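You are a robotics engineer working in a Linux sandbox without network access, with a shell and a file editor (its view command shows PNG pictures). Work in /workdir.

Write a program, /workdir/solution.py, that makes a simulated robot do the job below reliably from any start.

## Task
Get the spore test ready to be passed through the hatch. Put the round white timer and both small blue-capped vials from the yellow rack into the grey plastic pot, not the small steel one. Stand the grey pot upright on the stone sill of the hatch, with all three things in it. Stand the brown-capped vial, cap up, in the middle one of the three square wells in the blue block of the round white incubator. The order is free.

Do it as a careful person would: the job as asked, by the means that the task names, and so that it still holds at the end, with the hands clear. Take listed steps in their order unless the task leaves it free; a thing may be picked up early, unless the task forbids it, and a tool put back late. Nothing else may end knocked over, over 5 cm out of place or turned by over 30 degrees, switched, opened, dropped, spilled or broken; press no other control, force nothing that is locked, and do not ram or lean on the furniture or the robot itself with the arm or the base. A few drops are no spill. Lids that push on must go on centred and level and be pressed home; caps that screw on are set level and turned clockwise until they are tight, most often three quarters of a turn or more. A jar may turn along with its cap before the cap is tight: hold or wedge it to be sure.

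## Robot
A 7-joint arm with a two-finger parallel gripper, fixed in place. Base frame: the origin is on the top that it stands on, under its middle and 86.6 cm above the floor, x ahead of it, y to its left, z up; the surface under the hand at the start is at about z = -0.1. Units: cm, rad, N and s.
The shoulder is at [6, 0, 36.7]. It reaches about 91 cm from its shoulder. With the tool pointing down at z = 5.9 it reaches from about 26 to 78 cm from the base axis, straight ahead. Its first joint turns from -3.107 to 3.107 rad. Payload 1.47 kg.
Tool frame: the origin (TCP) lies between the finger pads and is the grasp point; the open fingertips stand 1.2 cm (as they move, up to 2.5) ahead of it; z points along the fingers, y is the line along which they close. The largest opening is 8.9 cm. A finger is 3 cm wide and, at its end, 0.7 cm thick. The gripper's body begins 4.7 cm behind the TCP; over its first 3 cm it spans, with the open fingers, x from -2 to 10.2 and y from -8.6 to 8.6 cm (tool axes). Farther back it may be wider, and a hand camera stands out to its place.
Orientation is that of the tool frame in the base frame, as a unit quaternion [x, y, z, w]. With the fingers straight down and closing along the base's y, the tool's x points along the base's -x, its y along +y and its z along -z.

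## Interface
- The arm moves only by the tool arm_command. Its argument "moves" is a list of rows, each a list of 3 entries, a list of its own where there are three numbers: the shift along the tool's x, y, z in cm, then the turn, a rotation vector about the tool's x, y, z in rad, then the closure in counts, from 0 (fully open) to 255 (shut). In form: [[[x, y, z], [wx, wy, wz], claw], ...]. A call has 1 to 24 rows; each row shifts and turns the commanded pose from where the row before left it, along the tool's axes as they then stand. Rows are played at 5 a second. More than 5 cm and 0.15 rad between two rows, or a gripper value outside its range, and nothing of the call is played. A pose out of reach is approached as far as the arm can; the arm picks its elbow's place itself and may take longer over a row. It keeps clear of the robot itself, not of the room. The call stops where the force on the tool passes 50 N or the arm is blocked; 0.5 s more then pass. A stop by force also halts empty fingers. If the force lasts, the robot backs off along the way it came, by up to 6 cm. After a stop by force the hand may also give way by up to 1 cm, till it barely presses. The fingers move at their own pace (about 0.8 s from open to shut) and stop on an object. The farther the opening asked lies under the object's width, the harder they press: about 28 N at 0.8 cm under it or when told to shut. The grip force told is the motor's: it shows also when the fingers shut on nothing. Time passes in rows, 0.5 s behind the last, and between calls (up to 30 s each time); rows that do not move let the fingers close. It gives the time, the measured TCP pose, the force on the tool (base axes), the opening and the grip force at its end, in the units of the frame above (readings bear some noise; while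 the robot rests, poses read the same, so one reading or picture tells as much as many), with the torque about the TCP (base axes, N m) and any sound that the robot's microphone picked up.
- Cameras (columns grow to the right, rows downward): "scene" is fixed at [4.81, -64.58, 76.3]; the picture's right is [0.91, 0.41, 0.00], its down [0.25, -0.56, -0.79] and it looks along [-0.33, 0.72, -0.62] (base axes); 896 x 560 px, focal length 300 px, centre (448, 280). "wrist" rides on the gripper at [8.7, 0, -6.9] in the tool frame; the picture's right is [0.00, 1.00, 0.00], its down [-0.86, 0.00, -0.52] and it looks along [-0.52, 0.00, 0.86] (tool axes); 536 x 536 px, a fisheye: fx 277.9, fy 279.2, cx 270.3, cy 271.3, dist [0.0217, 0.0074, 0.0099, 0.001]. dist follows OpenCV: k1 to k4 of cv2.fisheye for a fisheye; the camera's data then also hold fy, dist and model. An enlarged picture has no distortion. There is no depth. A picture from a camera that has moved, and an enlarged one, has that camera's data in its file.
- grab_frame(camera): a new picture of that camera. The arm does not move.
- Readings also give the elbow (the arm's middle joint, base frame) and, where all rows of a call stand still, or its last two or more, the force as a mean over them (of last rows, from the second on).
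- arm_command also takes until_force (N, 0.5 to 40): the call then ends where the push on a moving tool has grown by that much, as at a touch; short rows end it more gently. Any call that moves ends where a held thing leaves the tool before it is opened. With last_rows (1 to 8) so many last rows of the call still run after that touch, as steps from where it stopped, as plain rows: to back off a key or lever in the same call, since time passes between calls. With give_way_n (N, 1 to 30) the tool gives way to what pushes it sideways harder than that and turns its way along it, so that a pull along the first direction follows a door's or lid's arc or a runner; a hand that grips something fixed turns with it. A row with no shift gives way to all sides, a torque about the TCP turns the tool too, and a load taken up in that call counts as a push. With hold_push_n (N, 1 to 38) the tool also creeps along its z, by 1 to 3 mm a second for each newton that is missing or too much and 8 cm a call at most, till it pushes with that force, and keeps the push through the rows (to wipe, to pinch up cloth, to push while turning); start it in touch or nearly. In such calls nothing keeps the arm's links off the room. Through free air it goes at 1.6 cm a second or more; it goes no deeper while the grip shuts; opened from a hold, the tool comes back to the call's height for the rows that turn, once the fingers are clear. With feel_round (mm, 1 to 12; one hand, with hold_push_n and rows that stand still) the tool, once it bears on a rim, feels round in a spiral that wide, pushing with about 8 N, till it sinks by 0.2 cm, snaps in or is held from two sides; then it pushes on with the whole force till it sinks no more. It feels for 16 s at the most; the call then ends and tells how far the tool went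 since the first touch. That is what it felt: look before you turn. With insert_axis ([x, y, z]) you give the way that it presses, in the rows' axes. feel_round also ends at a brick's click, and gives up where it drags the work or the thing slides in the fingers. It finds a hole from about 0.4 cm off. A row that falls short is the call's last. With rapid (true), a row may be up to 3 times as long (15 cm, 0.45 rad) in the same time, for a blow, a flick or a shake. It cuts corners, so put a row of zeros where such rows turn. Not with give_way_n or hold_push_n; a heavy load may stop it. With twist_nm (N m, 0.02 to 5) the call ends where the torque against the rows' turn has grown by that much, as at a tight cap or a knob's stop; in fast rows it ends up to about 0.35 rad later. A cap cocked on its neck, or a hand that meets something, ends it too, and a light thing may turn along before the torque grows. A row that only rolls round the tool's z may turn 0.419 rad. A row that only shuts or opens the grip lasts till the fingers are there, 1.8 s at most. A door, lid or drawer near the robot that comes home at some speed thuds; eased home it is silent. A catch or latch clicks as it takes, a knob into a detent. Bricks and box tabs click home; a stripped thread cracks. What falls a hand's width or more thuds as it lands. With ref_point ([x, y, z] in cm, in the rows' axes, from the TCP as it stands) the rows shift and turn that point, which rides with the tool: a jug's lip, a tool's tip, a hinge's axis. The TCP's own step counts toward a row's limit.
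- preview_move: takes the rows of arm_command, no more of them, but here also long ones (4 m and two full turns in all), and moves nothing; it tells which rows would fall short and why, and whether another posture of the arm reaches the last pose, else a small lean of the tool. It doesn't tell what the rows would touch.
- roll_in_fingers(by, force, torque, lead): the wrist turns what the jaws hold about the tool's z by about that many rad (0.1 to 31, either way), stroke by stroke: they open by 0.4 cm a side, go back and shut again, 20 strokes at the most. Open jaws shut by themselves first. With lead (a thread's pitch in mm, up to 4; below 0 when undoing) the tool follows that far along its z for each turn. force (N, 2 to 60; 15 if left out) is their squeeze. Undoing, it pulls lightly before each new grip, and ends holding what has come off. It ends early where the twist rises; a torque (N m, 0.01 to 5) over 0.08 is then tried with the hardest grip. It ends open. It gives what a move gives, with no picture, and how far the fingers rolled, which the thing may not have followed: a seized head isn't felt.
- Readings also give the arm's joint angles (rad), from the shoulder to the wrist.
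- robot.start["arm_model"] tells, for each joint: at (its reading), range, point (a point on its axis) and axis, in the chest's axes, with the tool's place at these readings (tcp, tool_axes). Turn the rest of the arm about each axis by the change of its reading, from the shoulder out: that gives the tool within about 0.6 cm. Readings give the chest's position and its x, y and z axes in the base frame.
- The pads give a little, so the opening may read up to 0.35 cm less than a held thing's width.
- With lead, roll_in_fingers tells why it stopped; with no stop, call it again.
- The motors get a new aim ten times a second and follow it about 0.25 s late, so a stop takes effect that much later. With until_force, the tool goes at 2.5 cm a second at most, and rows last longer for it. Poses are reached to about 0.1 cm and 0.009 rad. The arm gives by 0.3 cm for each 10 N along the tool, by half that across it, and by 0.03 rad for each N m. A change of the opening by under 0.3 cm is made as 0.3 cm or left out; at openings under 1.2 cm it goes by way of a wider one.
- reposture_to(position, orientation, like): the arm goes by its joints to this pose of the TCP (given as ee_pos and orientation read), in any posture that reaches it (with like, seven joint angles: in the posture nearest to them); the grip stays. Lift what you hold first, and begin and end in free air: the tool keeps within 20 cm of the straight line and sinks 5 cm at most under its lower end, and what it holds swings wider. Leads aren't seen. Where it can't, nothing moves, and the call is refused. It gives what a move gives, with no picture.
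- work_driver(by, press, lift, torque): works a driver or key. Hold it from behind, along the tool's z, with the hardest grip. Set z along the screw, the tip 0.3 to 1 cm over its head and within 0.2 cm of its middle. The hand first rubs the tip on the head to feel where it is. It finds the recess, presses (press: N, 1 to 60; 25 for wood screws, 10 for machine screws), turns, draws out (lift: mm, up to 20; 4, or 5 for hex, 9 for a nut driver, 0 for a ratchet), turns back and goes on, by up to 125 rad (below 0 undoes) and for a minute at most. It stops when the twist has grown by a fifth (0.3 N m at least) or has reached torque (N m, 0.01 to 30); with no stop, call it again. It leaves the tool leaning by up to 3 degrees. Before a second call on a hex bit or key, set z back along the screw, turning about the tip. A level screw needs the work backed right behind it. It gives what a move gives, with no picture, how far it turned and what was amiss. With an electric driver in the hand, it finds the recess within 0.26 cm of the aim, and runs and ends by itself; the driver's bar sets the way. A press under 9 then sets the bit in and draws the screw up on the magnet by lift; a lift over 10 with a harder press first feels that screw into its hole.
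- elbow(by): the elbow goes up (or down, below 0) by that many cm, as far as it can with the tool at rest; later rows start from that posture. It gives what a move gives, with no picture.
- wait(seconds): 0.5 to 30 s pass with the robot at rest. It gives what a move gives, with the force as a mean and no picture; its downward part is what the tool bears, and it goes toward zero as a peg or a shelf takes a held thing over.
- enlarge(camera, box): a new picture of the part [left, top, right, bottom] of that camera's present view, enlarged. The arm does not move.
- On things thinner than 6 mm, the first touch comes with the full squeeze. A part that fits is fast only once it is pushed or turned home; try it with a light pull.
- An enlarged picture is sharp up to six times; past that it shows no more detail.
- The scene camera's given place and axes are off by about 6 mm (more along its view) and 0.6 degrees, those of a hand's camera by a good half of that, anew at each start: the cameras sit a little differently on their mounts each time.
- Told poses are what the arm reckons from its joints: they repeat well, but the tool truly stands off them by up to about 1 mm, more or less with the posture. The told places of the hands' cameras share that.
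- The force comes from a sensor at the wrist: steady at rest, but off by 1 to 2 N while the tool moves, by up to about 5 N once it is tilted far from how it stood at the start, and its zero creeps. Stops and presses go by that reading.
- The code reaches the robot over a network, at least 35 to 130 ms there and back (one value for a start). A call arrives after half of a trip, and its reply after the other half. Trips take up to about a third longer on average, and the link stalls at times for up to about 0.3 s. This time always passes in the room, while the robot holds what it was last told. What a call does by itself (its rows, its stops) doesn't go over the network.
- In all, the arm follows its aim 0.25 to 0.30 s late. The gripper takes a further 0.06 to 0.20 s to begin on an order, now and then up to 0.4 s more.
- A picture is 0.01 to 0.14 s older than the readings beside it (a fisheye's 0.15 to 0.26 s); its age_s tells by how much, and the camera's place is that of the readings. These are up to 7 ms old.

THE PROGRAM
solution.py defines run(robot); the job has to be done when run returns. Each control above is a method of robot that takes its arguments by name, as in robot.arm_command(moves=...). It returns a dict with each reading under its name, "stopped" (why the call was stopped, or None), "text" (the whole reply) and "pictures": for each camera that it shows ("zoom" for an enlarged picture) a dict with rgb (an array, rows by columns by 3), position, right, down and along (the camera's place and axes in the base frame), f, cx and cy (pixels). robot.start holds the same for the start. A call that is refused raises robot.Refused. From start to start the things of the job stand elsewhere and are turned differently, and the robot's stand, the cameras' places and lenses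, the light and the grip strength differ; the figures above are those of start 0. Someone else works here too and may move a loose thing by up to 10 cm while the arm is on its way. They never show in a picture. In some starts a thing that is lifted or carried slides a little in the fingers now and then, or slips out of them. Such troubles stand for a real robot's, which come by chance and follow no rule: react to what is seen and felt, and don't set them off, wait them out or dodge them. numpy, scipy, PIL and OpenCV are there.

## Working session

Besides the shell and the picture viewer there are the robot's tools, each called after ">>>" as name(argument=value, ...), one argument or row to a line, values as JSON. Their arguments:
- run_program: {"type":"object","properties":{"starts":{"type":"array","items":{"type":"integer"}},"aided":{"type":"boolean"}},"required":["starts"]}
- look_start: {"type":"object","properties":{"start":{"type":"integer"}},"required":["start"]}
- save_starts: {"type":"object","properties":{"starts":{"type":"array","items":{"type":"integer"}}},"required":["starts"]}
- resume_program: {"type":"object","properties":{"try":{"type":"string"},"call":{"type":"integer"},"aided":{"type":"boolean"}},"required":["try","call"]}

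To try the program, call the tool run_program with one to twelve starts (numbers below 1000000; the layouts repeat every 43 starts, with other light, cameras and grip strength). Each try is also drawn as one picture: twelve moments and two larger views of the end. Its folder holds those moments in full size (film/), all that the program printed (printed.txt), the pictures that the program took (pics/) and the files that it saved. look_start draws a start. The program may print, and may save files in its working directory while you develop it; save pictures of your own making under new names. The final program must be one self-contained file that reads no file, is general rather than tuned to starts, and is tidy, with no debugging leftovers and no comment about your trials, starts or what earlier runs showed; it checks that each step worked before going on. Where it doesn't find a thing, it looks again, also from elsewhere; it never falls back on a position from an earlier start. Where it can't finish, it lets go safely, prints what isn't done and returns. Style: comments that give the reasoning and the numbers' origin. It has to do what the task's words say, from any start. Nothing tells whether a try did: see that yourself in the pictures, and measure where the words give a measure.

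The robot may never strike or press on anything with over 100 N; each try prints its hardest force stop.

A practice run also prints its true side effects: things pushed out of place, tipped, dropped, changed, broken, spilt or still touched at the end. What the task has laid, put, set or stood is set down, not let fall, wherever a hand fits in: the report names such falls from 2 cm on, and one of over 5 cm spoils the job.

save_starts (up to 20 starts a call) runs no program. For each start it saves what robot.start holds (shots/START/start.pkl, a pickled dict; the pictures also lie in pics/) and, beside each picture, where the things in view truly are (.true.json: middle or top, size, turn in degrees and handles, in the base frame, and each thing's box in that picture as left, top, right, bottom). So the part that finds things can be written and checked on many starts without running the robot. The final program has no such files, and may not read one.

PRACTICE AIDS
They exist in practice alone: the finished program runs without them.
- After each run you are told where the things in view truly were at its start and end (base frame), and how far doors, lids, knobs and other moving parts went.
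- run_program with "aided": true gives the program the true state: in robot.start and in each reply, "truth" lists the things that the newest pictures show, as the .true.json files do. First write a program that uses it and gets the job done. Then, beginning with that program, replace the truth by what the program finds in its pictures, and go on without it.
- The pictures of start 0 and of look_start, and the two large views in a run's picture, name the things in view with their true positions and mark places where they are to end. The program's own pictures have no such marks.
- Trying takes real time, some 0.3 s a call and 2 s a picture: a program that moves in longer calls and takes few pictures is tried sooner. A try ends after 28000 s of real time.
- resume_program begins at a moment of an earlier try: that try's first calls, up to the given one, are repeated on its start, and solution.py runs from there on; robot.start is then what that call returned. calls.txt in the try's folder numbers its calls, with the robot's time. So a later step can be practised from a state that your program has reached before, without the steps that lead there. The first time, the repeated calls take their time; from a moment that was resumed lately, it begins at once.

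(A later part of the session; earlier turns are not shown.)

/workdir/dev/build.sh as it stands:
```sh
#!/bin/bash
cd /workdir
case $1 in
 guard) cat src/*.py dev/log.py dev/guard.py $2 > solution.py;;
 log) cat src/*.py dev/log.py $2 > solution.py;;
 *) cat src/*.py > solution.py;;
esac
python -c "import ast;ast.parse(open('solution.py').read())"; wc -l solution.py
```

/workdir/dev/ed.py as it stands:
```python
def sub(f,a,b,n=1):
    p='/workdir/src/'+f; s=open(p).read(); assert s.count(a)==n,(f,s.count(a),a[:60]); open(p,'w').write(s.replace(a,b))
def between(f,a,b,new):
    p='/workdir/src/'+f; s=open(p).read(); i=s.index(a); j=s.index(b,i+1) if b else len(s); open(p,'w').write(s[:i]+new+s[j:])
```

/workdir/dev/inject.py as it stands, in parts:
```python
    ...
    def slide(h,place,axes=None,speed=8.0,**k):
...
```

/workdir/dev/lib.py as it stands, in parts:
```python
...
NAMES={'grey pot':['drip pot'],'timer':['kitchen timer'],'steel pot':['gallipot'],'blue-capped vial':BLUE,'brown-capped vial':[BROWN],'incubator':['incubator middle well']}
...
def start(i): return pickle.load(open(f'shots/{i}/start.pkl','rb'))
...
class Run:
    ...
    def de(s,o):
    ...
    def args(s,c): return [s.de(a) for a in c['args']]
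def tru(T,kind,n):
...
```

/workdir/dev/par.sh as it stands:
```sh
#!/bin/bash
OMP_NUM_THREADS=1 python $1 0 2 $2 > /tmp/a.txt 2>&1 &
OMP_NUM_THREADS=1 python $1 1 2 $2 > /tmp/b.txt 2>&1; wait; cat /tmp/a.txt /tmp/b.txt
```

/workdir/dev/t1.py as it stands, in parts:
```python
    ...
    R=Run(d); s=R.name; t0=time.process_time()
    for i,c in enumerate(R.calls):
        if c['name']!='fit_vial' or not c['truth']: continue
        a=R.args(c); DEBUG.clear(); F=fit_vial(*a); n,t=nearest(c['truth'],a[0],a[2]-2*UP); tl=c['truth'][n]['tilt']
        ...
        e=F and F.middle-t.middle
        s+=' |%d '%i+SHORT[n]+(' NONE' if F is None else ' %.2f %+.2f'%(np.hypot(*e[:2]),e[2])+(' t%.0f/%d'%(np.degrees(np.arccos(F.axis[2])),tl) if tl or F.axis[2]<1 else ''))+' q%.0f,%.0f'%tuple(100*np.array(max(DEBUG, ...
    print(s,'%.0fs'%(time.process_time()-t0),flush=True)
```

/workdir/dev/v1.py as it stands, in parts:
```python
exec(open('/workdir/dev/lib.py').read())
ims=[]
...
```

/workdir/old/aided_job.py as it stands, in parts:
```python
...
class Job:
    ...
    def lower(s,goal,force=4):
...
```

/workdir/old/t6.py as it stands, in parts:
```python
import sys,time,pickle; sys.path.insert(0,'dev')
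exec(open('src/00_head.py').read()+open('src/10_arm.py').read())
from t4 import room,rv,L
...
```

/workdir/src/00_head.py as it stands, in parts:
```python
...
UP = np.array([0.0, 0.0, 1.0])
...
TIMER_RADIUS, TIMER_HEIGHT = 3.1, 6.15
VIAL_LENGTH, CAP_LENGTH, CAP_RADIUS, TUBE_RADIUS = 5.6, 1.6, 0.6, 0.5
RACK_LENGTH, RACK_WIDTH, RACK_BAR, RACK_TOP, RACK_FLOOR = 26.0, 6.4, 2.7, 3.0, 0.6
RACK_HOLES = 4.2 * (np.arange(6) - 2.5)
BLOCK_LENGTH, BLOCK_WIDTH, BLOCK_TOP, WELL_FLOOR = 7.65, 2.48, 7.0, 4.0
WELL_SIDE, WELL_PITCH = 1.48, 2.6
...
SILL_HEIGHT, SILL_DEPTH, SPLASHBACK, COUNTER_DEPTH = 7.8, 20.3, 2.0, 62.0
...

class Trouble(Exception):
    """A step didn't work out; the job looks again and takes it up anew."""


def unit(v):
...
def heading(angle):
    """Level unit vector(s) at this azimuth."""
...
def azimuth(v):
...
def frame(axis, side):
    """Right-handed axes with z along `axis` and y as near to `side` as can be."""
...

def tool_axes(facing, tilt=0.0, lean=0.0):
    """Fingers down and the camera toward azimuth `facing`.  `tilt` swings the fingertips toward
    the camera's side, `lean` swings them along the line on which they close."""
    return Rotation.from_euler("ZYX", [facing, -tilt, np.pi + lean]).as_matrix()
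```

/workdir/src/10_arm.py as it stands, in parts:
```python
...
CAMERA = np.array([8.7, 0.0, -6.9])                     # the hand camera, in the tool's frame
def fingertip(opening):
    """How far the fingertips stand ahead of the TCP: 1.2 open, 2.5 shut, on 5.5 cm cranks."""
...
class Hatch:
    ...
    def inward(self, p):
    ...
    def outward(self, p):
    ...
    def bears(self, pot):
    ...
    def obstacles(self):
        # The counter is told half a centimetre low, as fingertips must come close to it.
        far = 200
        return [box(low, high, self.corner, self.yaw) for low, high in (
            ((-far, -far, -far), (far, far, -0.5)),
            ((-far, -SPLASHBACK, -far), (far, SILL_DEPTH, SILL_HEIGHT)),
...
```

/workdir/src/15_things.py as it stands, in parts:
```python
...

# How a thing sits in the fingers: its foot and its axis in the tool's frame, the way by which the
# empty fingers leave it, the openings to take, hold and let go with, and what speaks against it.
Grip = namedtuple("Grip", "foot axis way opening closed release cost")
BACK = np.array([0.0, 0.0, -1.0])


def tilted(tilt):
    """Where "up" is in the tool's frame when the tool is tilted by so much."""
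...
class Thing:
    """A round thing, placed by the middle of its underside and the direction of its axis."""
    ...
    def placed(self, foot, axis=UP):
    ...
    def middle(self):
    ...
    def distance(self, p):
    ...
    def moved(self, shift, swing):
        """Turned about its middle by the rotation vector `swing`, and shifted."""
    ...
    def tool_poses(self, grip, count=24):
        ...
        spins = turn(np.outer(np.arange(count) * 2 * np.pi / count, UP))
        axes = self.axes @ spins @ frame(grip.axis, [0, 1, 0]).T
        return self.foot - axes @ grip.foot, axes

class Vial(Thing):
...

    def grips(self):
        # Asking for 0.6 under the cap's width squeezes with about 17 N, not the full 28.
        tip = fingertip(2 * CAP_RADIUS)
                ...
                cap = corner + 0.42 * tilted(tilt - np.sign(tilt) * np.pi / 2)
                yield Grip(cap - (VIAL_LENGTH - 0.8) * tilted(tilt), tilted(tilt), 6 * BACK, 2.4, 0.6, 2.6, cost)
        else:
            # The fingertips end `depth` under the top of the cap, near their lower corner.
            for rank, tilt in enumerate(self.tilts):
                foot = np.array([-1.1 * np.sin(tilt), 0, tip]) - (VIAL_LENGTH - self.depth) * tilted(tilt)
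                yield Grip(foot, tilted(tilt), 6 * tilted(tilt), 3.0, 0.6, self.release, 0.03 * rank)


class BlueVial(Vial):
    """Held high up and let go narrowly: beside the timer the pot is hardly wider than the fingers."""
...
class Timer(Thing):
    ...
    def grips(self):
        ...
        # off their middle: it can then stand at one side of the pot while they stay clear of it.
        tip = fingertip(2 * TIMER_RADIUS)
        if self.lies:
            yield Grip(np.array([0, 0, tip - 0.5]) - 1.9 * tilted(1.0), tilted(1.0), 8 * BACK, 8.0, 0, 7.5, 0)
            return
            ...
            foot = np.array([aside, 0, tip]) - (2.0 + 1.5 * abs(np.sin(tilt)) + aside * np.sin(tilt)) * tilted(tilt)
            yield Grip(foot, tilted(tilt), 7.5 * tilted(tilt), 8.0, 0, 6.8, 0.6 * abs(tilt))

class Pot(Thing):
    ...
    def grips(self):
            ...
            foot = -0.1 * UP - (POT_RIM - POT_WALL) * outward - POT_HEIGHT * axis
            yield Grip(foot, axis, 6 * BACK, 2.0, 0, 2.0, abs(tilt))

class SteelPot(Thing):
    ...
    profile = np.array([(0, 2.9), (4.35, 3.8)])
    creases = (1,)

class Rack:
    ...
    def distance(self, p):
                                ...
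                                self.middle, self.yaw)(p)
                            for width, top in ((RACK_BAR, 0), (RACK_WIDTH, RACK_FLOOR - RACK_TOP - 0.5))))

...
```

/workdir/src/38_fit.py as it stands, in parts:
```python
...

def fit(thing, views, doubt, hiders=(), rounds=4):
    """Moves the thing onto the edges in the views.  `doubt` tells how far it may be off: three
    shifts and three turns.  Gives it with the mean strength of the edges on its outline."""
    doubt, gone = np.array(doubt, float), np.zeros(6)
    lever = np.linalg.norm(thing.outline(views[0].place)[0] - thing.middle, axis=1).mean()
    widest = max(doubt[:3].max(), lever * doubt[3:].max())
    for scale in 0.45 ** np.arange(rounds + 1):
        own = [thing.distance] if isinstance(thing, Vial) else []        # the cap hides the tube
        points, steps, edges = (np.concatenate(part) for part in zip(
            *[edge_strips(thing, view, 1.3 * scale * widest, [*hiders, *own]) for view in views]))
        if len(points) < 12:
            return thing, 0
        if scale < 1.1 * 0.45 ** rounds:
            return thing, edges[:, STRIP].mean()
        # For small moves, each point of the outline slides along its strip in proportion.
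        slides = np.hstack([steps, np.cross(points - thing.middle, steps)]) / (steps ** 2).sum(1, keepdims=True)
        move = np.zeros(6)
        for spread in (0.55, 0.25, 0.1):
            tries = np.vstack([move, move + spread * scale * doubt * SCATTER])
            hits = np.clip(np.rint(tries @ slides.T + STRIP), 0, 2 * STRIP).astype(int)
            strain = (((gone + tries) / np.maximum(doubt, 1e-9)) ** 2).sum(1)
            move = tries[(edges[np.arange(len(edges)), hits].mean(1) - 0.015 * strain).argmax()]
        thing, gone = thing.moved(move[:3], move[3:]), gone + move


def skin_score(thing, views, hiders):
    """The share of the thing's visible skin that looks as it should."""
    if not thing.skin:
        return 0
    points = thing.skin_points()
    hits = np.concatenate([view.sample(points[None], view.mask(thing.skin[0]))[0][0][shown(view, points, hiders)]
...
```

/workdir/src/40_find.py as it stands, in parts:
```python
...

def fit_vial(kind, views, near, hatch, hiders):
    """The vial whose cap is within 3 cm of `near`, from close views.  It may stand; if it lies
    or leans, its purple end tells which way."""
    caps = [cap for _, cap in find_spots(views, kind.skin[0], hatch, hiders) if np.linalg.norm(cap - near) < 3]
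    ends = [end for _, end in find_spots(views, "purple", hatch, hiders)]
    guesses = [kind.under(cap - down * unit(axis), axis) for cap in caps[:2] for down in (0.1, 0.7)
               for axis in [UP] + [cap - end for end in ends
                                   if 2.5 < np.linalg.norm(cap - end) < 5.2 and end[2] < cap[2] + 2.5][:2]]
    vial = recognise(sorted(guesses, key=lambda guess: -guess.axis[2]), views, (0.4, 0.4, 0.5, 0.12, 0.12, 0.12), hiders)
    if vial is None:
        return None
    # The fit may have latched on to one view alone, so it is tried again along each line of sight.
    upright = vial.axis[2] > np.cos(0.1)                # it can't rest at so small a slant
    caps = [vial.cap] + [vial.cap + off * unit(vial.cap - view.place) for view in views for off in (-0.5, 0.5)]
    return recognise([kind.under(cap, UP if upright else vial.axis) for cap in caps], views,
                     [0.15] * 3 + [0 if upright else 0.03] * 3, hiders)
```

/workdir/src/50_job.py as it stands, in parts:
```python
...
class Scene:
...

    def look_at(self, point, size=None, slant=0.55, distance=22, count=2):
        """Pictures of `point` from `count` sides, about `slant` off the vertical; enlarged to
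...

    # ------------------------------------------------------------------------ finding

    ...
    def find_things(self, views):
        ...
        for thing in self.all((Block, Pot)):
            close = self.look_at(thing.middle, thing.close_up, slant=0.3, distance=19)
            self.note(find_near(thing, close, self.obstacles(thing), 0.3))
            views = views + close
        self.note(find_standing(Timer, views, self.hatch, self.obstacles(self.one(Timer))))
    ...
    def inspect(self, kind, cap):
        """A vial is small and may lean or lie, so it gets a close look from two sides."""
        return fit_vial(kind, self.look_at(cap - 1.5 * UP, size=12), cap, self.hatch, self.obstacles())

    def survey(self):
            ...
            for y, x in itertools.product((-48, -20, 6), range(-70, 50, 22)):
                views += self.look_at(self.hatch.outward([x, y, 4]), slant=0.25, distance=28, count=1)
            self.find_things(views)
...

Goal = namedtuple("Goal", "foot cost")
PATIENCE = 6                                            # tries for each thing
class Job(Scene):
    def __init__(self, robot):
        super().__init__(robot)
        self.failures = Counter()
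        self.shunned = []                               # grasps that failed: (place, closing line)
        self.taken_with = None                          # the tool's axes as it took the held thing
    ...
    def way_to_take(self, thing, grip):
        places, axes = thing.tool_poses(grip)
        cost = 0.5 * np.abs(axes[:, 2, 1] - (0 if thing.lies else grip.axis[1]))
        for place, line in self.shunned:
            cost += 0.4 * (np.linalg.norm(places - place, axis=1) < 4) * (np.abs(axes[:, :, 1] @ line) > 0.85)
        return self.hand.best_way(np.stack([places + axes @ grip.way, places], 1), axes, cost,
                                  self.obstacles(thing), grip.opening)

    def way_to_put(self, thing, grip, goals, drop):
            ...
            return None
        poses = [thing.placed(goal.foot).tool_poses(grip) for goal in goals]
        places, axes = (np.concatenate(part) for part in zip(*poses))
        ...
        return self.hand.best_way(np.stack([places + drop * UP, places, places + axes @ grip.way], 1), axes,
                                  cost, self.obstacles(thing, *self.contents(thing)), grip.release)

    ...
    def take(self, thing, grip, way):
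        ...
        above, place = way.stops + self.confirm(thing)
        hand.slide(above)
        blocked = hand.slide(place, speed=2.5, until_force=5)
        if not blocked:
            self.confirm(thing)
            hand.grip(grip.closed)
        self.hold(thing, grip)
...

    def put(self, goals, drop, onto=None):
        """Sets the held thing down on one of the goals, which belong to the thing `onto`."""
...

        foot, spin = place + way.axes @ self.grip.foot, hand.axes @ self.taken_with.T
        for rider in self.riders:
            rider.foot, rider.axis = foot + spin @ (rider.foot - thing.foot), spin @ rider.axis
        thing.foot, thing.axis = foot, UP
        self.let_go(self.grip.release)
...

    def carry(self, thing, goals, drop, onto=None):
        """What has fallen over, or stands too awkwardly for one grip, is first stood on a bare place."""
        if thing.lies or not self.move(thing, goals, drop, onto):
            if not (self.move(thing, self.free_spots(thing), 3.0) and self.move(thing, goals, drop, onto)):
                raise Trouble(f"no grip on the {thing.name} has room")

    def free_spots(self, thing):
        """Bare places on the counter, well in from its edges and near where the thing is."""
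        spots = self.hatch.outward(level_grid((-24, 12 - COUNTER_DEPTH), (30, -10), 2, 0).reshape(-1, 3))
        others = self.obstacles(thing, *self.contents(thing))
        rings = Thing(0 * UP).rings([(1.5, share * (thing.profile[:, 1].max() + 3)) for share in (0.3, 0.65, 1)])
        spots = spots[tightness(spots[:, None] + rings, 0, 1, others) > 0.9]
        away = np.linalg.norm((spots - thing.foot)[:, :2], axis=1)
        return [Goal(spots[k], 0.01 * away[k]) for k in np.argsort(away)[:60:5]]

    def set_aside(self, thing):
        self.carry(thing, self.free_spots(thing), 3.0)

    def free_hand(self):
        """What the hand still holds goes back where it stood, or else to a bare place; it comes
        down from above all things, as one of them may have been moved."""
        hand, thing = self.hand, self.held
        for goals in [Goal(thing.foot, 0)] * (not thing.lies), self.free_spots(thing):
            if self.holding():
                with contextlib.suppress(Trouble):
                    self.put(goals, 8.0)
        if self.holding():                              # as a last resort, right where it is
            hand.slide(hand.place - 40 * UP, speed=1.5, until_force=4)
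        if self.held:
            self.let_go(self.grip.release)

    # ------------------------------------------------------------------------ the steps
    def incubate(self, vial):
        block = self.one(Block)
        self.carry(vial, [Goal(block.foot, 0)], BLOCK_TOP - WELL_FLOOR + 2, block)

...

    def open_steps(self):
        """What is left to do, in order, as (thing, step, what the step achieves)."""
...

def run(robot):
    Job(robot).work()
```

```bash
cd /workdir && python - <<'E'
exec(open('/workdir/dev/ed.py').read())
between('38_fit.py','def fit(thing','def skin_score','''def fit(thing, views, doubt, hiders=(), rounds=4):
    """Moves the thing onto the edges in the views.  `doubt` tells how far it may be off: three
    shifts and three turns.  Gives it with the mean strength of the edges on its outline."""
    def strength(moves, points, steps, edges):
        # For small moves, each point of the outline slides along its strip in proportion.
        slides = np.hstack([steps, np.cross(points - thing.middle, steps)]) / (steps ** 2).sum(1, keepdims=True)
        hits = np.clip(np.rint(moves @ slides.T + STRIP), 0, 2 * STRIP).astype(int)
        return edges[np.arange(len(edges)), hits].sum(1)

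    doubt, gone = np.array(doubt, float), np.zeros(6)
    lever = np.linalg.norm(thing.outline(views[0].place)[0] - thing.middle, axis=1).mean()
    widest = max(doubt[:3].max(), lever * doubt[3:].max())
    hiders = [distance for distance in hiders if distance(thing.middle) < 12 + 2 * lever]
    for scale in 0.45 ** np.arange(rounds + 1):
        own = [thing.distance] if isinstance(thing, Vial) else []        # the cap hides the tube
        strips = [edge_strips(thing, view, 1.3 * scale * widest, hiders + own) for view in views]
        count = sum(len(points) for points, _, _ in strips)
        if count < 12:
            return thing, 0
        if scale < 1.1 * 0.45 ** rounds:                # each view may be off by a millimetre of its own
            return thing, sum(strength(SCATTER[:150] * np.repeat([0.035, 0], 3), *strip).max() for strip in strips) / count
        move = np.zeros(6)
        for spread in (0.55, 0.25, 0.1):
            tries = np.vstack([move, move + spread * scale * doubt * SCATTER])
            strain = (((gone + tries) / np.maximum(doubt, 1e-9)) ** 2).sum(1)
            move = tries[(sum(strength(tries, *strip) for strip in strips) / count - 0.015 * strain).argmax()]
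        thing, gone = thing.moved(move[:3], move[3:]), gone + move


''')
E
dev/par.sh /tmp/w.py
```

```text
017_53:109 tilt 20 good 24 [[ 0.76  1.    0.13 19.78]] bad [[ 0.53  1.    0.54 11.39]] top [ 0.76  1.    0.13 19.78] 9s
017_53:123 tilt 20 good 12 [[ 0.76  1.    0.16 19.86]] bad [[ 0.56  0.81  0.63 19.16]] top [ 0.76  1.    0.16 19.86] 9s
017_54:25 tilt 19 good 11 [[ 0.69  0.81  0.07 19.6 ]] bad [[ 0.52  0.88  0.5  10.37]] top [ 0.69  0.81  0.07 19.6 ] 9s
017_52:25 tilt 0 good 20 [[0.59 1.   0.03 0.31]] bad [[ 0.49  1.    0.74 13.77]] top [0.59 1.   0.03 0.31] 9s
016_39:10 tilt 0 good 9 [[0.53 1.   0.13 1.46]] bad [[ 0.43  0.25  1.   24.42]] top [0.53 1.   0.13 1.46] 9s
017_53:165 tilt 20 good 23 [[ 0.75  1.    0.12 19.91]] bad [[ 0.53  1.    0.58 10.69]] top [ 0.75  1.    0.12 19.91] 8s
017_54:28 tilt 0 good 33 [[0.7  1.   0.14 0.56]] bad [[0.6  1.   0.47 0.34]] top [0.7  1.   0.14 0.56] 9s
017_51:114 tilt 88 good 0 [] bad [[ 0.46  0.75  0.69 92.04]] top [ 0.46  0.75  0.69 92.04] 9s
015_32:10 tilt 0 good 7 [[0.45 1.   0.26 3.8 ]] bad [[0.46 0.62 0.81 6.12]] top [0.46 0.62 0.81 6.12] 9s
016_38:13 tilt 0 good 4 [[0.52 1.   0.25 6.51]] bad [[0.53 0.51 0.76 7.84]] top [0.53 0.51 0.76 7.84] 10s
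```

```bash
cd /workdir && python - <<'E'
exec(open('/workdir/dev/ed.py').read())
between('40_find.py','def fit_vial',None,'''def fit_vial(kind, views, near, hatch, hiders):
    """The vial whose cap is within 3 cm of `near`, from close views.  It may stand, or lean in a
    hole by up to 0.35 rad; if it lies, its purple end tells which way."""
    caps = [cap for _, cap in find_spots(views, kind.skin[0], hatch, hiders) if np.linalg.norm(cap - near) < 3]
    ends = [end for _, end in find_spots(views, "purple", hatch, hiders)]
    guesses = []
    for cap in caps[:2]:
        axes = [UP, *(UP + 0.3 * heading(np.arange(6) * np.pi / 3))]
        axes += [cap - end for end in ends if 2 < np.linalg.norm(cap - end) < 5.2 and end[2] < cap[2] + 2.5][:2]
        guesses += [kind.under(cap + along * unit(axis), axis) for axis in axes for along in (0, -0.6, 0.6)]
    vial = recognise(guesses, views, np.repeat([0.4, 0.12], 3), hiders)
    # The fit may have latched on to one view alone, or to the wrong end of the cap.
    for _ in range(2):
        if vial:
            lines = [vial.axis] + [unit(vial.cap - view.place) for view in views]
            guesses = [vial] + [vial.moved(off * line, 0 * UP) for line in lines for off in (-0.5, 0.5)]
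            vial = recognise(guesses, views, np.repeat([0.2, 0.06], 3), hiders)
    if vial and vial.axis[2] > np.cos(0.13):            # it can't rest at so small a slant
        return recognise([kind.under(vial.cap, UP)], views, np.repeat([0.1, 0], 3), hiders) or vial
    return vial
''')
E
sed -i 's/q%.0f,%.0f.%tuple(100\*np.array(max(DEBUG,default=(0,0))))/q%.0f,%.0f'"'"'%tuple(100*np.array(DEBUG[-1] if F else max(DEBUG,default=(0,0))))/' dev/t1.py
python - <<'E'
s=open('/workdir/dev/t1.py').read()
s=s.replace("    for i,c in enumerate(R.calls):\n","    N=0\n    for i,c in enumerate(R.calls[:170]):\n").replace("        s+=' |%d '%i","        N+=1\n        if F and np.hypot(*e[:2])<0.2 and abs(e[2])<0.25 and abs(np.degrees(np.arccos(F.axis[2]))-tl)<2.5 and DEBUG[-1][0]>0.5: continue\n        s+=' |%d '%i").replace("print(s,","print(s,'n',N,")
open('/workdir/dev/t1.py','w').write(s)
E
dev/par.sh dev/t1.py
```

```text
014_20 n 5 12s
015_24 n 8 24s
015_27 n 4 12s
015_29 |12 blu NONE q0,0 n 5 9s
015_32 |10 brn 0.04 +0.04 q47,100 |13 ctl 1.17 +0.07 t25/0 q53,79 n 4 9s
015_34 n 7 19s
015_36 |13 ctl NONE q0,0 n 5 11s
016_37 |42 brn 0.41 -0.21 q68,100 n 4 9s
016_39 |10 brn 0.19 +0.47 q46,100 n 7 15s
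016_41 n 4 9s
016_45 n 4 9s
016_47 |29 brn 0.04 -0.32 q67,100 |57 brn 0.05 -0.29 q68,100 n 7 19s
016_49 n 4 9s
017_51 |25 brn 1.94 -1.79 t0/88 q42,94 |39 brn 2.74 -1.57 t22/88 q41,78 |53 brn 1.47 -1.78 t18/88 q41,99 |67 brn 2.76 -1.77 t22/88 q40,91 |81 brn 2.64 -1.62 t19/88 q41,81 |95 brn 2.77 -1.60 t20/88 q42,94 |114 brn 0.82 -1.41 t26/88 q44,94 n 24 62s
017_53 n 33 70s
014_23 n 4 10s
015_25 n 13 34s
015_28 n 4 10s
015_31 |10 brn 0.04 +0.10 q46,93 n 4 11s
015_33 n 4 11s
015_35 n 4 10s
015_5 n 4 14s
016_38 |10 brn 0.12 -0.01 q50,100 n 4 9s
016_40 n 5 11s
016_44 n 5 11s
016_46 n 4 9s
016_48 n 4 9s
016_50 |10 brn 0.16 +0.09 q50,100 n 4 9s
017_52 n 13 33s
017_54 |41 brn 0.05 +0.17 t92/88 q67,91 |55 brn 0.05 +0.19 t92/88 q68,87 |83 brn 0.01 +0.19 t92/88 q52,74 n 25 78s
```

```bash
cd /workdir && cat > /tmp/w.py <<'E'
exec(open('/workdir/dev/lib.py').read())
R=Run('017_start51'); t=BrownVial([33.8,-49,0.1],[-0.66,0.75,0.03])
for i in (25,39,53,114):
    kind,views,near,hatch,hid=R.args(R.calls[i])
    for look in('brown','purple'): print(i,look,[(round(float(v),1),((p-t.foot)@t.axes).round(2).tolist()) for v,p in find_spots(views,look,hatch,hid)])
    print([unit(v.place-t.middle)@t.axes for v in views], fit(t,views,np.repeat([0.2,0.06],3),hid)[1],fit(t,views,np.repeat([0.4,0.12],3),hid)[1])
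print(t.axes)
E
python /tmp/w.py; python dev/v1.py 017_51:25 017_51:53 015_32:13 016_39:10 | cut -c1-100
```

```text
25 brown [(2.0, [-0.82, 0.01, 4.72]), (1.0, [-0.58, -0.06, 2.99])]
25 purple [(2.0, [-0.62, -0.07, 1.37]), (0.5, [-2.68, -3.82, -2.04]), (0.5, [-5.6, -3.1, 0.63])]
[array([-0.85, -0.14,  0.51]), array([-0.93, -0.04, -0.37])] 0.67276275 0.6740589
39 brown [(2.0, [-0.82, -0.0, 4.7]), (1.0, [-0.58, -0.04, 2.97])]
39 purple [(2.0, [-0.63, -0.07, 1.35]), (0.5, [-5.6, -3.08, 0.69]), (0.5, [-3.28, -3.66, -2.05]), (0.3, [-2.36, -4.04, -1.42])]
[array([-0.85, -0.15,  0.51]), array([-0.93, -0.03, -0.36])] 0.6793888 0.6782685
53 brown [(2.0, [-0.68, 0.03, 4.66]), (1.0, [-0.58, -0.05, 2.98])]
53 purple [(2.0, [-0.62, -0.07, 1.38]), (0.6, [-2.68, -3.84, -2.09]), (0.5, [-5.6, -3.09, 0.6])]
[array([-0.85, -0.14,  0.51]), array([-0.93, -0.03, -0.37])] 0.673688 0.6750346
114 brown [(2.0, [-0.68, 0.02, 4.65]), (0.9, [-0.58, -0.03, 2.99])]
114 purple [(2.0, [-0.62, -0.07, 1.38]), (0.5, [-3.13, -3.68, -2.05])]
[array([-0.85, -0.15,  0.51]), array([-0.93, -0.03, -0.36])] 0.68498576 0.68047583
[[-0.02 -0.75 -0.66]
 [ 0.02 -0.66  0.75]
 [-1.   -0.    0.03]]
017_51:25 0.40/0.8 0.42/0.9 0.41/0.6 0.36/0.7 0.45/0.8 0.32/0.3 0.40/0.7 0.44/0.8 0.39/0.5 0.44/0.7 
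true tilt 88 (array([-1.27,  1.46, -1.79]), array([0., 0., 1.]))
017_51:53 0.40/0.7 0.40/0.7 0.41/0.5 0.35/0.6 0.45/0.7 0.35/0.3 0.39/0.7 0.44/0.8 0.37/0.4 0.42/0.6 
true tilt 88 (array([-0.61,  1.34, -1.78]), array([-0.3 ,  0.08,  0.95]))
015_32:13 0.53/0.6 0.51/1.0 0.36/0.3 0.43/0.8 0.43/0.8 0.37/0.2 0.47/0.8 0.45/1.0 0.39/0.3 0.46/0.5 
true tilt 0 (array([ 0.86, -0.79,  0.07]), array([-0.29,  0.3 ,  0.91]))
016_39:10 0.42/0.6 0.48/1.0 0.36/0.5 0.33/1.0 0.41/1.0 0.28/0.2 0.26/1.0 0.27/1.0 0.25/0.4 0.36/0.6 
true tilt 0 (array([-0.12,  0.15,  0.47]), array([0., 0., 1.]))
```

View /workdir/dev/m1.png

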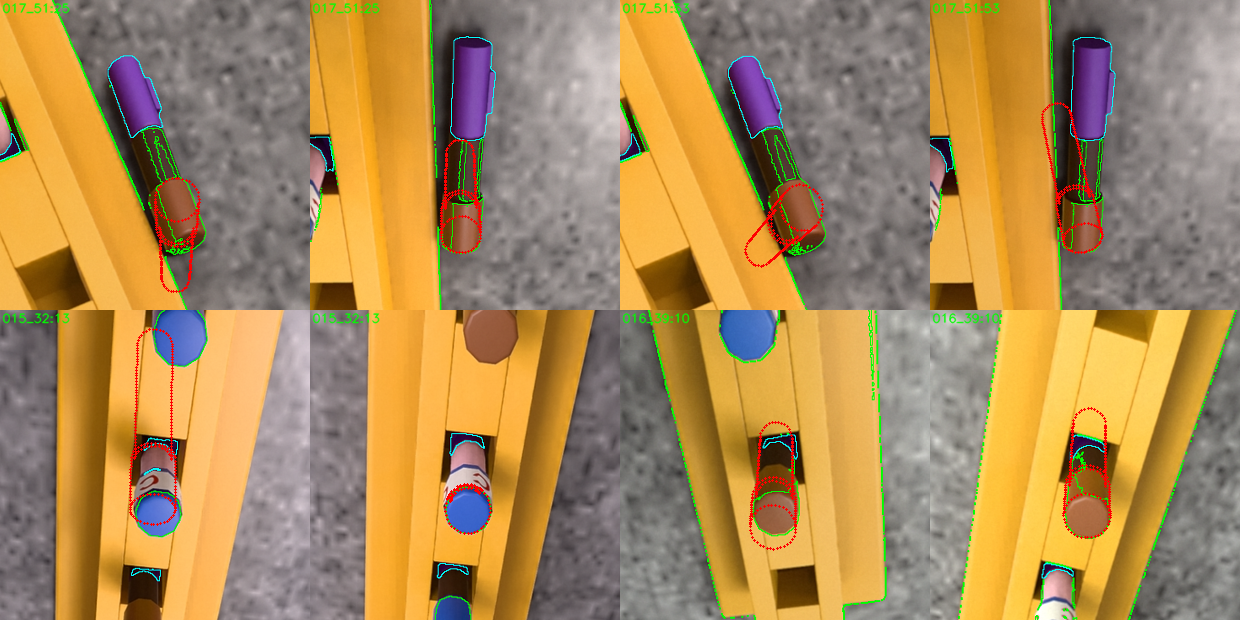

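```bash
cd /workdir && python - <<'E'
exec(open('/workdir/dev/ed.py').read())
sub('40_find.py','''        guesses += [kind.under(cap + along * unit(axis), axis) for axis in axes for along in (0, -0.6, 0.6)]
''','''        guesses += [kind.under(cap - down * UP, axis) for axis in axes for down in (0.1, 0.7)]
''')
sub('00_head.py','''    return Rotation.from_euler("ZYX", [facing, -tilt, np.pi + lean]).as_matrix()''','''    return Rotation.from_euler("ZYX", [facing, -tilt, np.pi]).as_matrix()''')
sub('00_head.py','''def tool_axes(facing, tilt=0.0, lean=0.0):
    """Fingers down and the camera toward azimuth `facing`.  `tilt` swings the fingertips toward
    the camera's side, `lean` swings them along the line on which they close."""''','''def tool_axes(facing, tilt):
    """Fingers down and the camera toward azimuth `facing`; `tilt` swings the fingertips that way."""''')
between('50_job.py','    def look_at','    # ------------------------------------------------------------------------ finding','''    def viewpoints(self, point, slant, distance):
        """Poses of the tool whose camera has `point` well within its picture and clear of the
        fingers: places, axes, the lines of sight, and what speaks against each."""
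        compass = np.arange(12) * np.pi / 6
        slants = np.repeat([slant, 0.6 * slant], len(compass))[:, None]
        sights = np.sin(slants) * heading(np.tile(compass, 2)) - np.cos(slants) * UP
        rays = point - sights[:, None] * np.arange(2, 9)[:, None]
        cost = 2 * (slant - slants[:, 0]) + (tightness(rays, 0, 1, self.obstacles()) < 0)
        tools = np.array([tool_axes(facing, tilt) for facing in compass for tilt in (0, 0.3, 0.6, 0.9, 1.2)])
        x, y, z = np.moveaxis(sights @ tools, -1, 0)
        off_middle = np.hypot((np.arctan2(-x, z) - 0.22) / 0.3, y / 0.55)
        tool, sight = np.nonzero(off_middle < 1)
        return (point - distance * sights[sight] - tools[tool] @ CAMERA, tools[tool], sights[sight],
                cost[sight] + 0.2 * off_middle[tool, sight])

    def look_at(self, point, size, slant, distance, count):
        """Pictures of `point` from `count` sides, about `slant` off the vertical; enlarged to
        `size` cm unless that is None."""
        hand, views = self.hand, []
        places, axes, sights, cost = self.viewpoints(point, slant, distance)
        for _ in range(count + 2):
            way = len(views) < count and hand.best_way(places[:, None], axes, cost, self.obstacles(), hand.opening)
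            if not way:
                break
            if hand.travel(way, self.obstacles()):
                views.append(self.eyes.look(point, size))
            apart = np.arccos(np.clip(sights @ sights[way.index], -1, 1))
            cost = cost + np.maximum(3 * (1.6 * slant - apart), apart - 1.6 * slant)     # best a third round
        return views

''')
sub('50_job.py','thing.close_up, slant=0.3, distance=19)','thing.close_up, slant=0.3, distance=19, count=2)')
sub('50_job.py','''from two sides."""
        return fit_vial(kind, self.look_at(cap - 1.5 * UP, size=12), cap, self.hatch, self.obstacles())''','''from three sides."""
        views = self.look_at(cap - 0.5 * UP, 12, slant=0.7, distance=21, count=3)
        return fit_vial(kind, views, cap, self.hatch, self.obstacles())''')
sub('50_job.py','self.hatch.outward([x, y, 4]), slant','self.hatch.outward([x, y, 4]), None, slant')
sub('20_hand.py','[:160]','[:240]')
E
cat > /tmp/w.py <<'E'
exec(open('/workdir/dev/lib.py').read())
class Rb: pass
for rn in ('015_start32','016_start39','016_start38','017_start51','017_start52'):
    R=Run(rn); rb=Rb(); rb.start=start(int(rn.split('start')[1])); J=Job(rb); J.hatch=R.hatch; T=R.calls[12]['truth']
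    J.things=[tru(T,k,n) for k in (Block,Pot,Timer,BrownVial,BlueVial) for n in NAMES[k.name]]; J.rack=R.de([c for c in R.calls if c['name']=='find_rack'][1]['result'])
    def travel(way,o):
        J.hand.reading=dict(J.hand.reading); J.hand.reading['joint angles']=way.posture; s=unit(way.stops[0]+way.axes@CAMERA-P); print(' az%4.0f sl%.2f tilt%.1f'%(np.degrees(azimuth(s)),np.arccos(s[2]),np.arccos(-way.axes[2,2])),end=''); return True
    J.hand.travel=travel; J.eyes.look=lambda *a:0
    for P,a in [(J.one(BlueVial).cap,(12,0.7,21,3)),(J.one(Block).middle+2*UP,(12,0.7,21,3)),(J.one(Block).middle,(12,0.3,19,2)),(J.one(Pot).middle,(12,0.3,19,2))]:
        t=time.time(); print(rn,'r%.0f'%np.hypot(*(P-J.hand.arm.shoulder)[:2]),len(J.viewpoints(P,a[1],a[2])[0]),end=''); J.look_at(P,*a); print(' %.1fs'%(time.time()-t))
E
OMP_NUM_THREADS=1 python /tmp/w.py; dev/par.sh dev/t1.py | grep '|'
```

```text
015_start32 r44 228 az   0 sl0.70 tilt0.9 az-120 sl0.70 tilt0.9 az  90 sl0.70 tilt0.9 0.3s
015_start32 r78 228 az 150 sl0.70 tilt0.9 az  30 sl0.42 tilt0.3 az-150 sl0.70 tilt0.9 0.2s
015_start32 r78 516 az  30 sl0.30 tilt0.0 az 150 sl0.30 tilt0.6 0.2s
015_start32 r48 516 az   0 sl0.30 tilt0.0 az-120 sl0.30 tilt0.0 0.2s
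016_start39 r48 228 az-120 sl0.70 tilt0.9 az   0 sl0.70 tilt0.9 az 120 sl0.70 tilt0.9 0.2s
016_start39 r81 228 az 150 sl0.70 tilt0.9 az-150 sl0.70 tilt0.9 az  60 sl0.42 tilt0.3 0.2s
016_start39 r81 516 az 150 sl0.30 tilt0.6 az -90 sl0.30 tilt0.3 0.2s
016_start39 r28 516 az  -0 sl0.30 tilt0.0 az-120 sl0.30 tilt0.0 0.2s
016_start38 r44 228 az  60 sl0.70 tilt0.9 az 180 sl0.70 tilt0.9 az -90 sl0.70 tilt0.9 0.2s
016_start38 r78 228 az 150 sl0.70 tilt0.9 az  30 sl0.42 tilt0.3 az-150 sl0.70 tilt0.9 0.2s
016_start38 r78 516 az 150 sl0.30 tilt0.6 az  30 sl0.30 tilt0.0 0.2s
016_start38 r32 516 az  -0 sl0.30 tilt0.0 az 120 sl0.30 tilt0.0 0.2s
017_start51 r53 228 az 120 sl0.70 tilt0.9 az   0 sl0.70 tilt0.9 az-120 sl0.70 tilt0.9 0.2s
017_start51 r84 228 az 150 sl0.70 tilt0.9 az-150 sl0.70 tilt0.9 az  60 sl0.42 tilt0.3 0.2s
017_start51 r84 516 az  90 sl0.30 tilt0.3 az-150 sl0.30 tilt0.3 0.2s
017_start51 r44 516 az -30 sl0.30 tilt0.0 az  90 sl0.30 tilt0.0 0.2s
017_start52 r47 228 az-120 sl0.70 tilt0.9 az   0 sl0.70 tilt0.9 az 120 sl0.70 tilt0.9 0.2s
017_start52 r80 228 az 150 sl0.70 tilt0.9 az  60 sl0.42 tilt0.3 az-150 sl0.70 tilt0.9 0.2s
017_start52 r80 516 az 150 sl0.30 tilt0.6 az  30 sl0.30 tilt0.3 0.2s
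017_start52 r29 516 az  -0 sl0.30 tilt0.0 az 120 sl0.30 tilt0.0 0.2s
015_29 |12 blu NONE q0,0 n 5 8s
015_32 |10 brn 0.04 -0.01 q46,100 n 4 7s
015_36 |13 ctl NONE q0,0 n 5 8s
016_37 |42 brn 0.41 -0.21 q68,100 n 4 7s
016_47 |29 brn 0.03 -0.31 q67,100 |57 brn 0.06 -0.28 q68,100 n 7 14s
015_31 |10 brn 0.04 +0.10 q46,93 n 4 8s
016_38 |10 brn 0.12 -0.01 q49,100 n 4 7s
016_50 |10 brn 0.17 +0.08 q49,99 n 4 8s
017_54 |41 brn 0.05 +0.19 t92/88 q67,94 |55 brn 0.04 +0.17 t92/88 q67,86 |83 brn 0.01 +0.18 t92/88 q52,74 n 25 58s
```

```bash
cd /workdir && python - <<'E'
exec(open('/workdir/dev/ed.py').read())
sub('10_arm.py','''        # The counter is told half a centimetre low, as fingertips must come close to it.
''','')
sub('10_arm.py','(far, far, -0.5)','(far, far, -SLACK)')
sub('15_things.py','RACK_FLOOR - RACK_TOP - 0.5','RACK_FLOOR - RACK_TOP - SLACK')
sub('00_head.py','''RACK_HOLES = 4.2 * (np.arange(6) - 2.5)
''','')
sub('00_head.py','''

class Trouble''','''
# Heights found by eye are good to about this much.  What things rest on counts as that much lower,
# or fingers that reach for a fallen vial would never seem to have room.
SLACK = 0.2


class Trouble''')
sub('15_things.py','''        axes = self.axes @ spins @ frame(grip.axis, [0, 1, 0]).T
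''','''        axes = self.axes @ spins @ frame(grip.axis, [0, 1, 0] if abs(grip.axis[1]) < 0.9 else [1, 0, 0]).T
''')
sub('15_things.py','''tilted(tilt), 6 * BACK, 2.4, 0.6, 2.6, cost)
''','''tilted(tilt), 6 * BACK, 2.4, 0.6, 2.6, cost)
            # By its two ends it can't be stood up, but it can be lifted from beside a wall.
            along = np.array([0.0, 1.0, 0.0])
            for aside in (0, 1.1, -1.1):
                foot = np.array([aside, 0, fingertip(VIAL_LENGTH) - 0.05]) - VIAL_LENGTH / 2 * along
                yield Grip(foot, along, 6 * BACK, 6.8, VIAL_LENGTH - 0.6, 6.6, 0.1 * abs(aside) - 0.6)
''')
sub('50_job.py','''Goal = namedtuple("Goal", "foot cost")''','''Goal = namedtuple("Goal", "foot cost axis", defaults=(0, UP))''')
sub('50_job.py','thing.placed(goal.foot).tool_poses','thing.placed(goal.foot, goal.axis).tool_poses')
E
grep -n "width" src/*.py | grep -v "^src/3\|^src/40"
```

```text
src/15_things.py:21:    width = (0, 0)                  # the least and most that the opening reads with it in the grip
src/15_things.py:25:    close_up = None                 # the width of an enlarged picture of it, if it needs one
src/15_things.py:106:    width, creases, close_up, least = (0.7, 1.5), (2, 3), 7, (0.33, 0.3)
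src/15_things.py:118:        # Asking for 0.6 under the cap's width squeezes with about 17 N, not the full 28.
src/15_things.py:154:    width, creases = (5.6, 6.7), (1,)
src/15_things.py:176:    width, creases = (0.1, 1.3), (1,)
src/15_things.py:214:        return np.minimum(*(box((-RACK_LENGTH / 2, -width / 2, -RACK_TOP), (RACK_LENGTH / 2, width / 2, top),
src/15_things.py:216:                            for width, top in ((RACK_BAR, 0), (RACK_WIDTH, RACK_FLOOR - RACK_TOP - SLACK))))
src/50_job.py:240:        return bool(self.held) and self.held.width[0] < self.hand.opening < self.held.width[1]
```

```bash
cd /workdir && python - <<'E'
exec(open('/workdir/dev/ed.py').read())
between('15_things.py','# How a thing sits','BACK =','''# How a thing sits in the fingers: its foot and its axis in the tool's frame, the way by which the
# empty fingers leave it, their openings, and what speaks against it.  The openings are those to
# come with, to ask for, to let go with, and the least and most that they read while they hold it.
Grip = namedtuple("Grip", "foot axis way jaws cost")
Jaws = namedtuple("Jaws", "wide shut release least most")
''')
sub('15_things.py','''    width = (0, 0)                  # the least and most that the opening reads with it in the grip
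''','')
sub('15_things.py','width, creases, close_up, least = (0.7, 1.5), (2, 3)','creases, close_up, least = (2, 3)')
sub('15_things.py','width, creases = (5.6, 6.7), (1,)','creases = (1,)')
sub('15_things.py','width, creases = (0.1, 1.3), (1,)','creases = (1,)')
between('15_things.py','''    def grips(self):
        # Asking''','class BlueVial','''    @staticmethod
    def jaws(width, wide, release):
        """Asking for 0.6 under the width squeezes the thin plastic with less than the full 28 N."""
        return Jaws(wide, width - 0.6, release, width - 0.3, width + 0.3)

    def grips(self):
        tip = fingertip(2 * CAP_RADIUS)
        if not self.lies:
            # The fingertips end `depth` under the top of the cap, near their lower corner.
            for rank, tilt in enumerate(self.tilts):
                foot = np.array([-1.1 * np.sin(tilt), 0, tip]) - (VIAL_LENGTH - self.depth) * tilted(tilt)
                yield Grip(foot, tilted(tilt), 6 * tilted(tilt), self.jaws(2 * CAP_RADIUS, 3.0, self.release), 0.03 * rank)
            return
        # Across the cap with the pads' lowest corner 0.15 above the counter, and aslant, so that a
        # quarter turn stands the vial up with the hand still above it.
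        for tilt, cost in ((1.1, 0), (1.3, 0.1), (-0.8, 0.1)):
            cap = np.array([1.5 * np.sign(tilt), 0, tip]) + 0.45 * tilted(tilt - np.sign(tilt) * np.pi / 2)
            yield Grip(self.under(cap, tilted(tilt)).foot, tilted(tilt), 6 * BACK, self.jaws(2 * CAP_RADIUS, 2.4, 2.6), cost)
        # By its two ends it can't be stood up, but it can be lifted from close beside a wall.
        for aside in (0, 1.1, -1.1):
            foot = np.array([aside, -VIAL_LENGTH / 2, fingertip(VIAL_LENGTH) - 0.05])
            yield Grip(foot, np.array([0, 1.0, 0]), 6 * BACK, self.jaws(VIAL_LENGTH, 6.8, 6.6), 0.1 * abs(aside) - 0.6)


''')
sub('15_things.py','''        tip = fingertip(2 * TIMER_RADIUS)
''','''        tip, jaws = fingertip(2 * TIMER_RADIUS), Jaws(8.0, 0, 6.8, 5.6, 6.7)
''')
sub('15_things.py','8 * BACK, 8.0, 0, 7.5, 0)','8 * BACK, jaws, 0)')
sub('15_things.py','8.0, 0, 6.8, 0.6 * abs(tilt))','jaws, 0.6 * abs(tilt))')
sub('15_things.py','6 * BACK, 2.0, 0, 2.0, abs(tilt))','6 * BACK, Jaws(2.0, 0, 2.0, 0.1, 1.3), abs(tilt))')
s=open('src/50_job.py').read().replace('grip.opening','grip.jaws.wide').replace('grip.release','grip.jaws.release').replace('grip.closed','grip.jaws.shut'); open('src/50_job.py','w').write(s)
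sub('50_job.py','self.held.width[0] < self.hand.opening < self.held.width[1]','self.grip.jaws.least < self.hand.opening < self.grip.jaws.most')
sub('50_job.py','''        cost = 0.5 * np.abs(axes[:, 2, 1] - (0 if thing.lies else grip.axis[1]))
''','''        cost = 2.0 * thing.lies * np.abs(axes[:, 2, 1])     # both fingers are to reach as low
''')
sub('50_job.py','''        blocked = hand.slide(place, speed=2.5, until_force=5)
        if not blocked:
''','''        blocked = hand.slide(place, speed=1.2 if thing.lies else 2.5, until_force=5)
        if blocked and thing.lies and hand.place[2] < place[2] + 2 * SLACK:     # they met what it lies on
            place = hand.place + 0.15 * UP
            blocked = hand.slide(place)
        if not blocked:
''')
between('50_job.py','''        hand.slide(above)
        # A stop comes''','''        foot, spin =''','''        # The pads centre a thing across, but along their width it may sit askew: so if it lands on
        # a rim, that is the direction in which to try again.
        for off in np.outer((0, 0.4, -0.4, 0.8, -0.8), unit(np.cross(way.axes[:, 1], UP))):
            hand.slide(above + off)
            if self.lower(place + off, snug=isinstance(onto, Block)):
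                break
            hand.slide(above + off, speed=4)
        else:
            raise Trouble(f"the {thing.name} didn't come to rest where it should")

''')
sub('50_job.py','foot, spin = place + way.axes','foot, spin = place + off + way.axes')
sub('50_job.py','thing.foot, thing.axis = foot, UP','thing.foot, thing.axis = foot, way.axes @ self.grip.axis')
sub('50_job.py','''    def put(self''','''    def lower(self, place, snug):
        """Down until the held thing touches; tells whether that was at about the height of `place`.
        A stop comes 0.3 s late, so the hand creeps wherever it may touch."""
        hand = self.hand
        touched = (hand.slide(place + 1.0 * UP, speed=0.6 if snug else 1.5, until_force=4)
                   or hand.slide(place - 1.2 * UP, speed=0.6, until_force=4))
        if not self.holding():
            raise Trouble(f"the {self.held.name} slipped out of the fingers")
        # It touches early by as much as it has slid in the fingers; on a rim, by 2.4 cm or more.
        return bool(touched) and hand.place[2] < place[2] + 2

    def put(self''')
between('50_job.py','    def carry(self','    def free_hand','''    def carry(self, thing, goals, drop, onto=None):
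        """What has fallen over, or stands too awkwardly for one grip, is first stood on a bare
        place.  If it has fallen against something, it is laid clear of that before."""
        if thing.lies and not self.is_bare(thing.middle[None], thing)[0]:
            self.move(thing, self.free_spots(thing, lying=True), 3.0)
        if thing.lies or not self.move(thing, goals, drop, onto):
            if not (self.move(thing, self.free_spots(thing), 3.0) and self.move(thing, goals, drop, onto)):
                raise Trouble(f"no grip on the {thing.name} has room")

    def is_bare(self, spots, thing):
        """Whether the counter under each spot has room for the thing and the fingers round it."""
        size = max(thing.profile[:, 1].max(), thing.profile[-1, 0] / 2) + 2.5
        rings = Thing(self.hatch.corner[2] * UP).rings([(0.2, share * size) for share in (0.3, 0.65, 1)])
        others = self.obstacles(thing, *self.contents(thing))
        return tightness(spots[:, None] * [1, 1, 0] + rings, 0, 1, others) > 0

    def free_spots(self, thing, lying=False):
        """Bare places on the counter, well in from its edges, in easy reach and near the thing."""
        spots = self.hatch.outward(level_grid((-24, 12 - COUNTER_DEPTH), (30, -10), 2, 0).reshape(-1, 3))
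        spots = spots[self.is_bare(spots, thing)]
        reach = np.linalg.norm((spots - self.hand.arm.shoulder)[:, :2], axis=1)
        cost = 0.01 * np.linalg.norm((spots - thing.foot)[:, :2], axis=1) + 0.03 * np.maximum(np.abs(reach - 42) - 10, 0)
        axis = heading(azimuth(thing.axis)) if lying else UP
        if lying:
            spots = spots + thing.profile[:, 1].max() * UP - thing.profile[-1, 0] / 2 * axis
        return [Goal(spots[k], cost[k], axis) for k in np.argsort(cost)[:90:5]]

    def set_aside(self, thing):
        self.carry(thing, self.free_spots(thing), 3.0)

''')
sub('50_job.py','for goals in [Goal(thing.foot, 0)] * (not thing.lies), self.free_spots(thing):','for goals in [Goal(thing.foot)] * (not thing.lies), self.free_spots(thing, thing.lies):')
sub('50_job.py','Goal(block.foot, 0)','Goal(block.foot)')
sub('50_job.py','''            self.note(find_near(thing, close, self.obstacles(thing), 0.3))
''','''            seen = find_near(thing, close, self.obstacles(thing), 0.3)
            if close and not seen:
                raise Trouble(f"the {thing.name} isn't where it was")
            self.note(seen)
''')
between('50_job.py','    def open_steps','def run(robot)','''    def open_steps(self, given_up=()):
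        """What is left to do, in order, as (thing, step, what the step achieves)."""
        steps = [(vial, self.incubate, "standing in the middle well")
                 for vial in self.all(BrownVial) for block in self.all(Block) if not block.holds(vial)]
        for pot in self.all(Pot):
            loose = [thing for thing in self.all(Timer) + self.all(BlueVial)
                     if thing not in self.contents(pot) and type(thing) not in given_up]
            if loose and self.hatch.inward(pot.foot)[2] > 1:    # under the sash the hand has no room
                steps.append((pot, self.set_aside, "filled"))
            steps += [(thing, self.pack, "in the grey pot") for thing in loose]
            if loose or not self.hatch.bears(pot):
                steps.append((pot, self.shelve, "standing on the sill"))
        return [step for step in steps if type(step[0]) not in given_up]

    def work(self):
        """Looks, does what is left, and looks again, until a look finds nothing left to do."""
        tries, blind = Counter(), 0
        while blind < PATIENCE:
            try:
                blind += 1
                self.survey()
                blind = 0
                steps = self.open_steps([kind for kind in tries if tries[kind] >= PATIENCE * WANTED[kind]])
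                if not steps:
                    break
                for thing, step, _ in steps:
                    tries[type(thing)] += 1
                    step(thing)
            except Trouble as trouble:
                print(f"Looking again: {trouble}.")
                if self.held:
                    self.free_hand()
        with contextlib.suppress(Trouble):
            if self.hatch:
                self.hover(*OVERVIEW[0])
        for kind in self.missing():
            print(f"Not done: the {kind.name} wasn't found.")
        for thing, _, state in self.open_steps():
            print(f"Not done: the {thing.name} isn't {state}.")


''')
sub('50_job.py','''        self.failures = Counter()
''','')
E
cat > /tmp/f.py <<'E'
SALT=0; PATIENCE=4; FAULTS={'brown-capped vial':['transit','lift','down'],'blue-capped vial':['transit','transit','lift']}
E
dev/build.sh log "/tmp/f.py dev/inject.py"
```

```text
1684 solution.py
```

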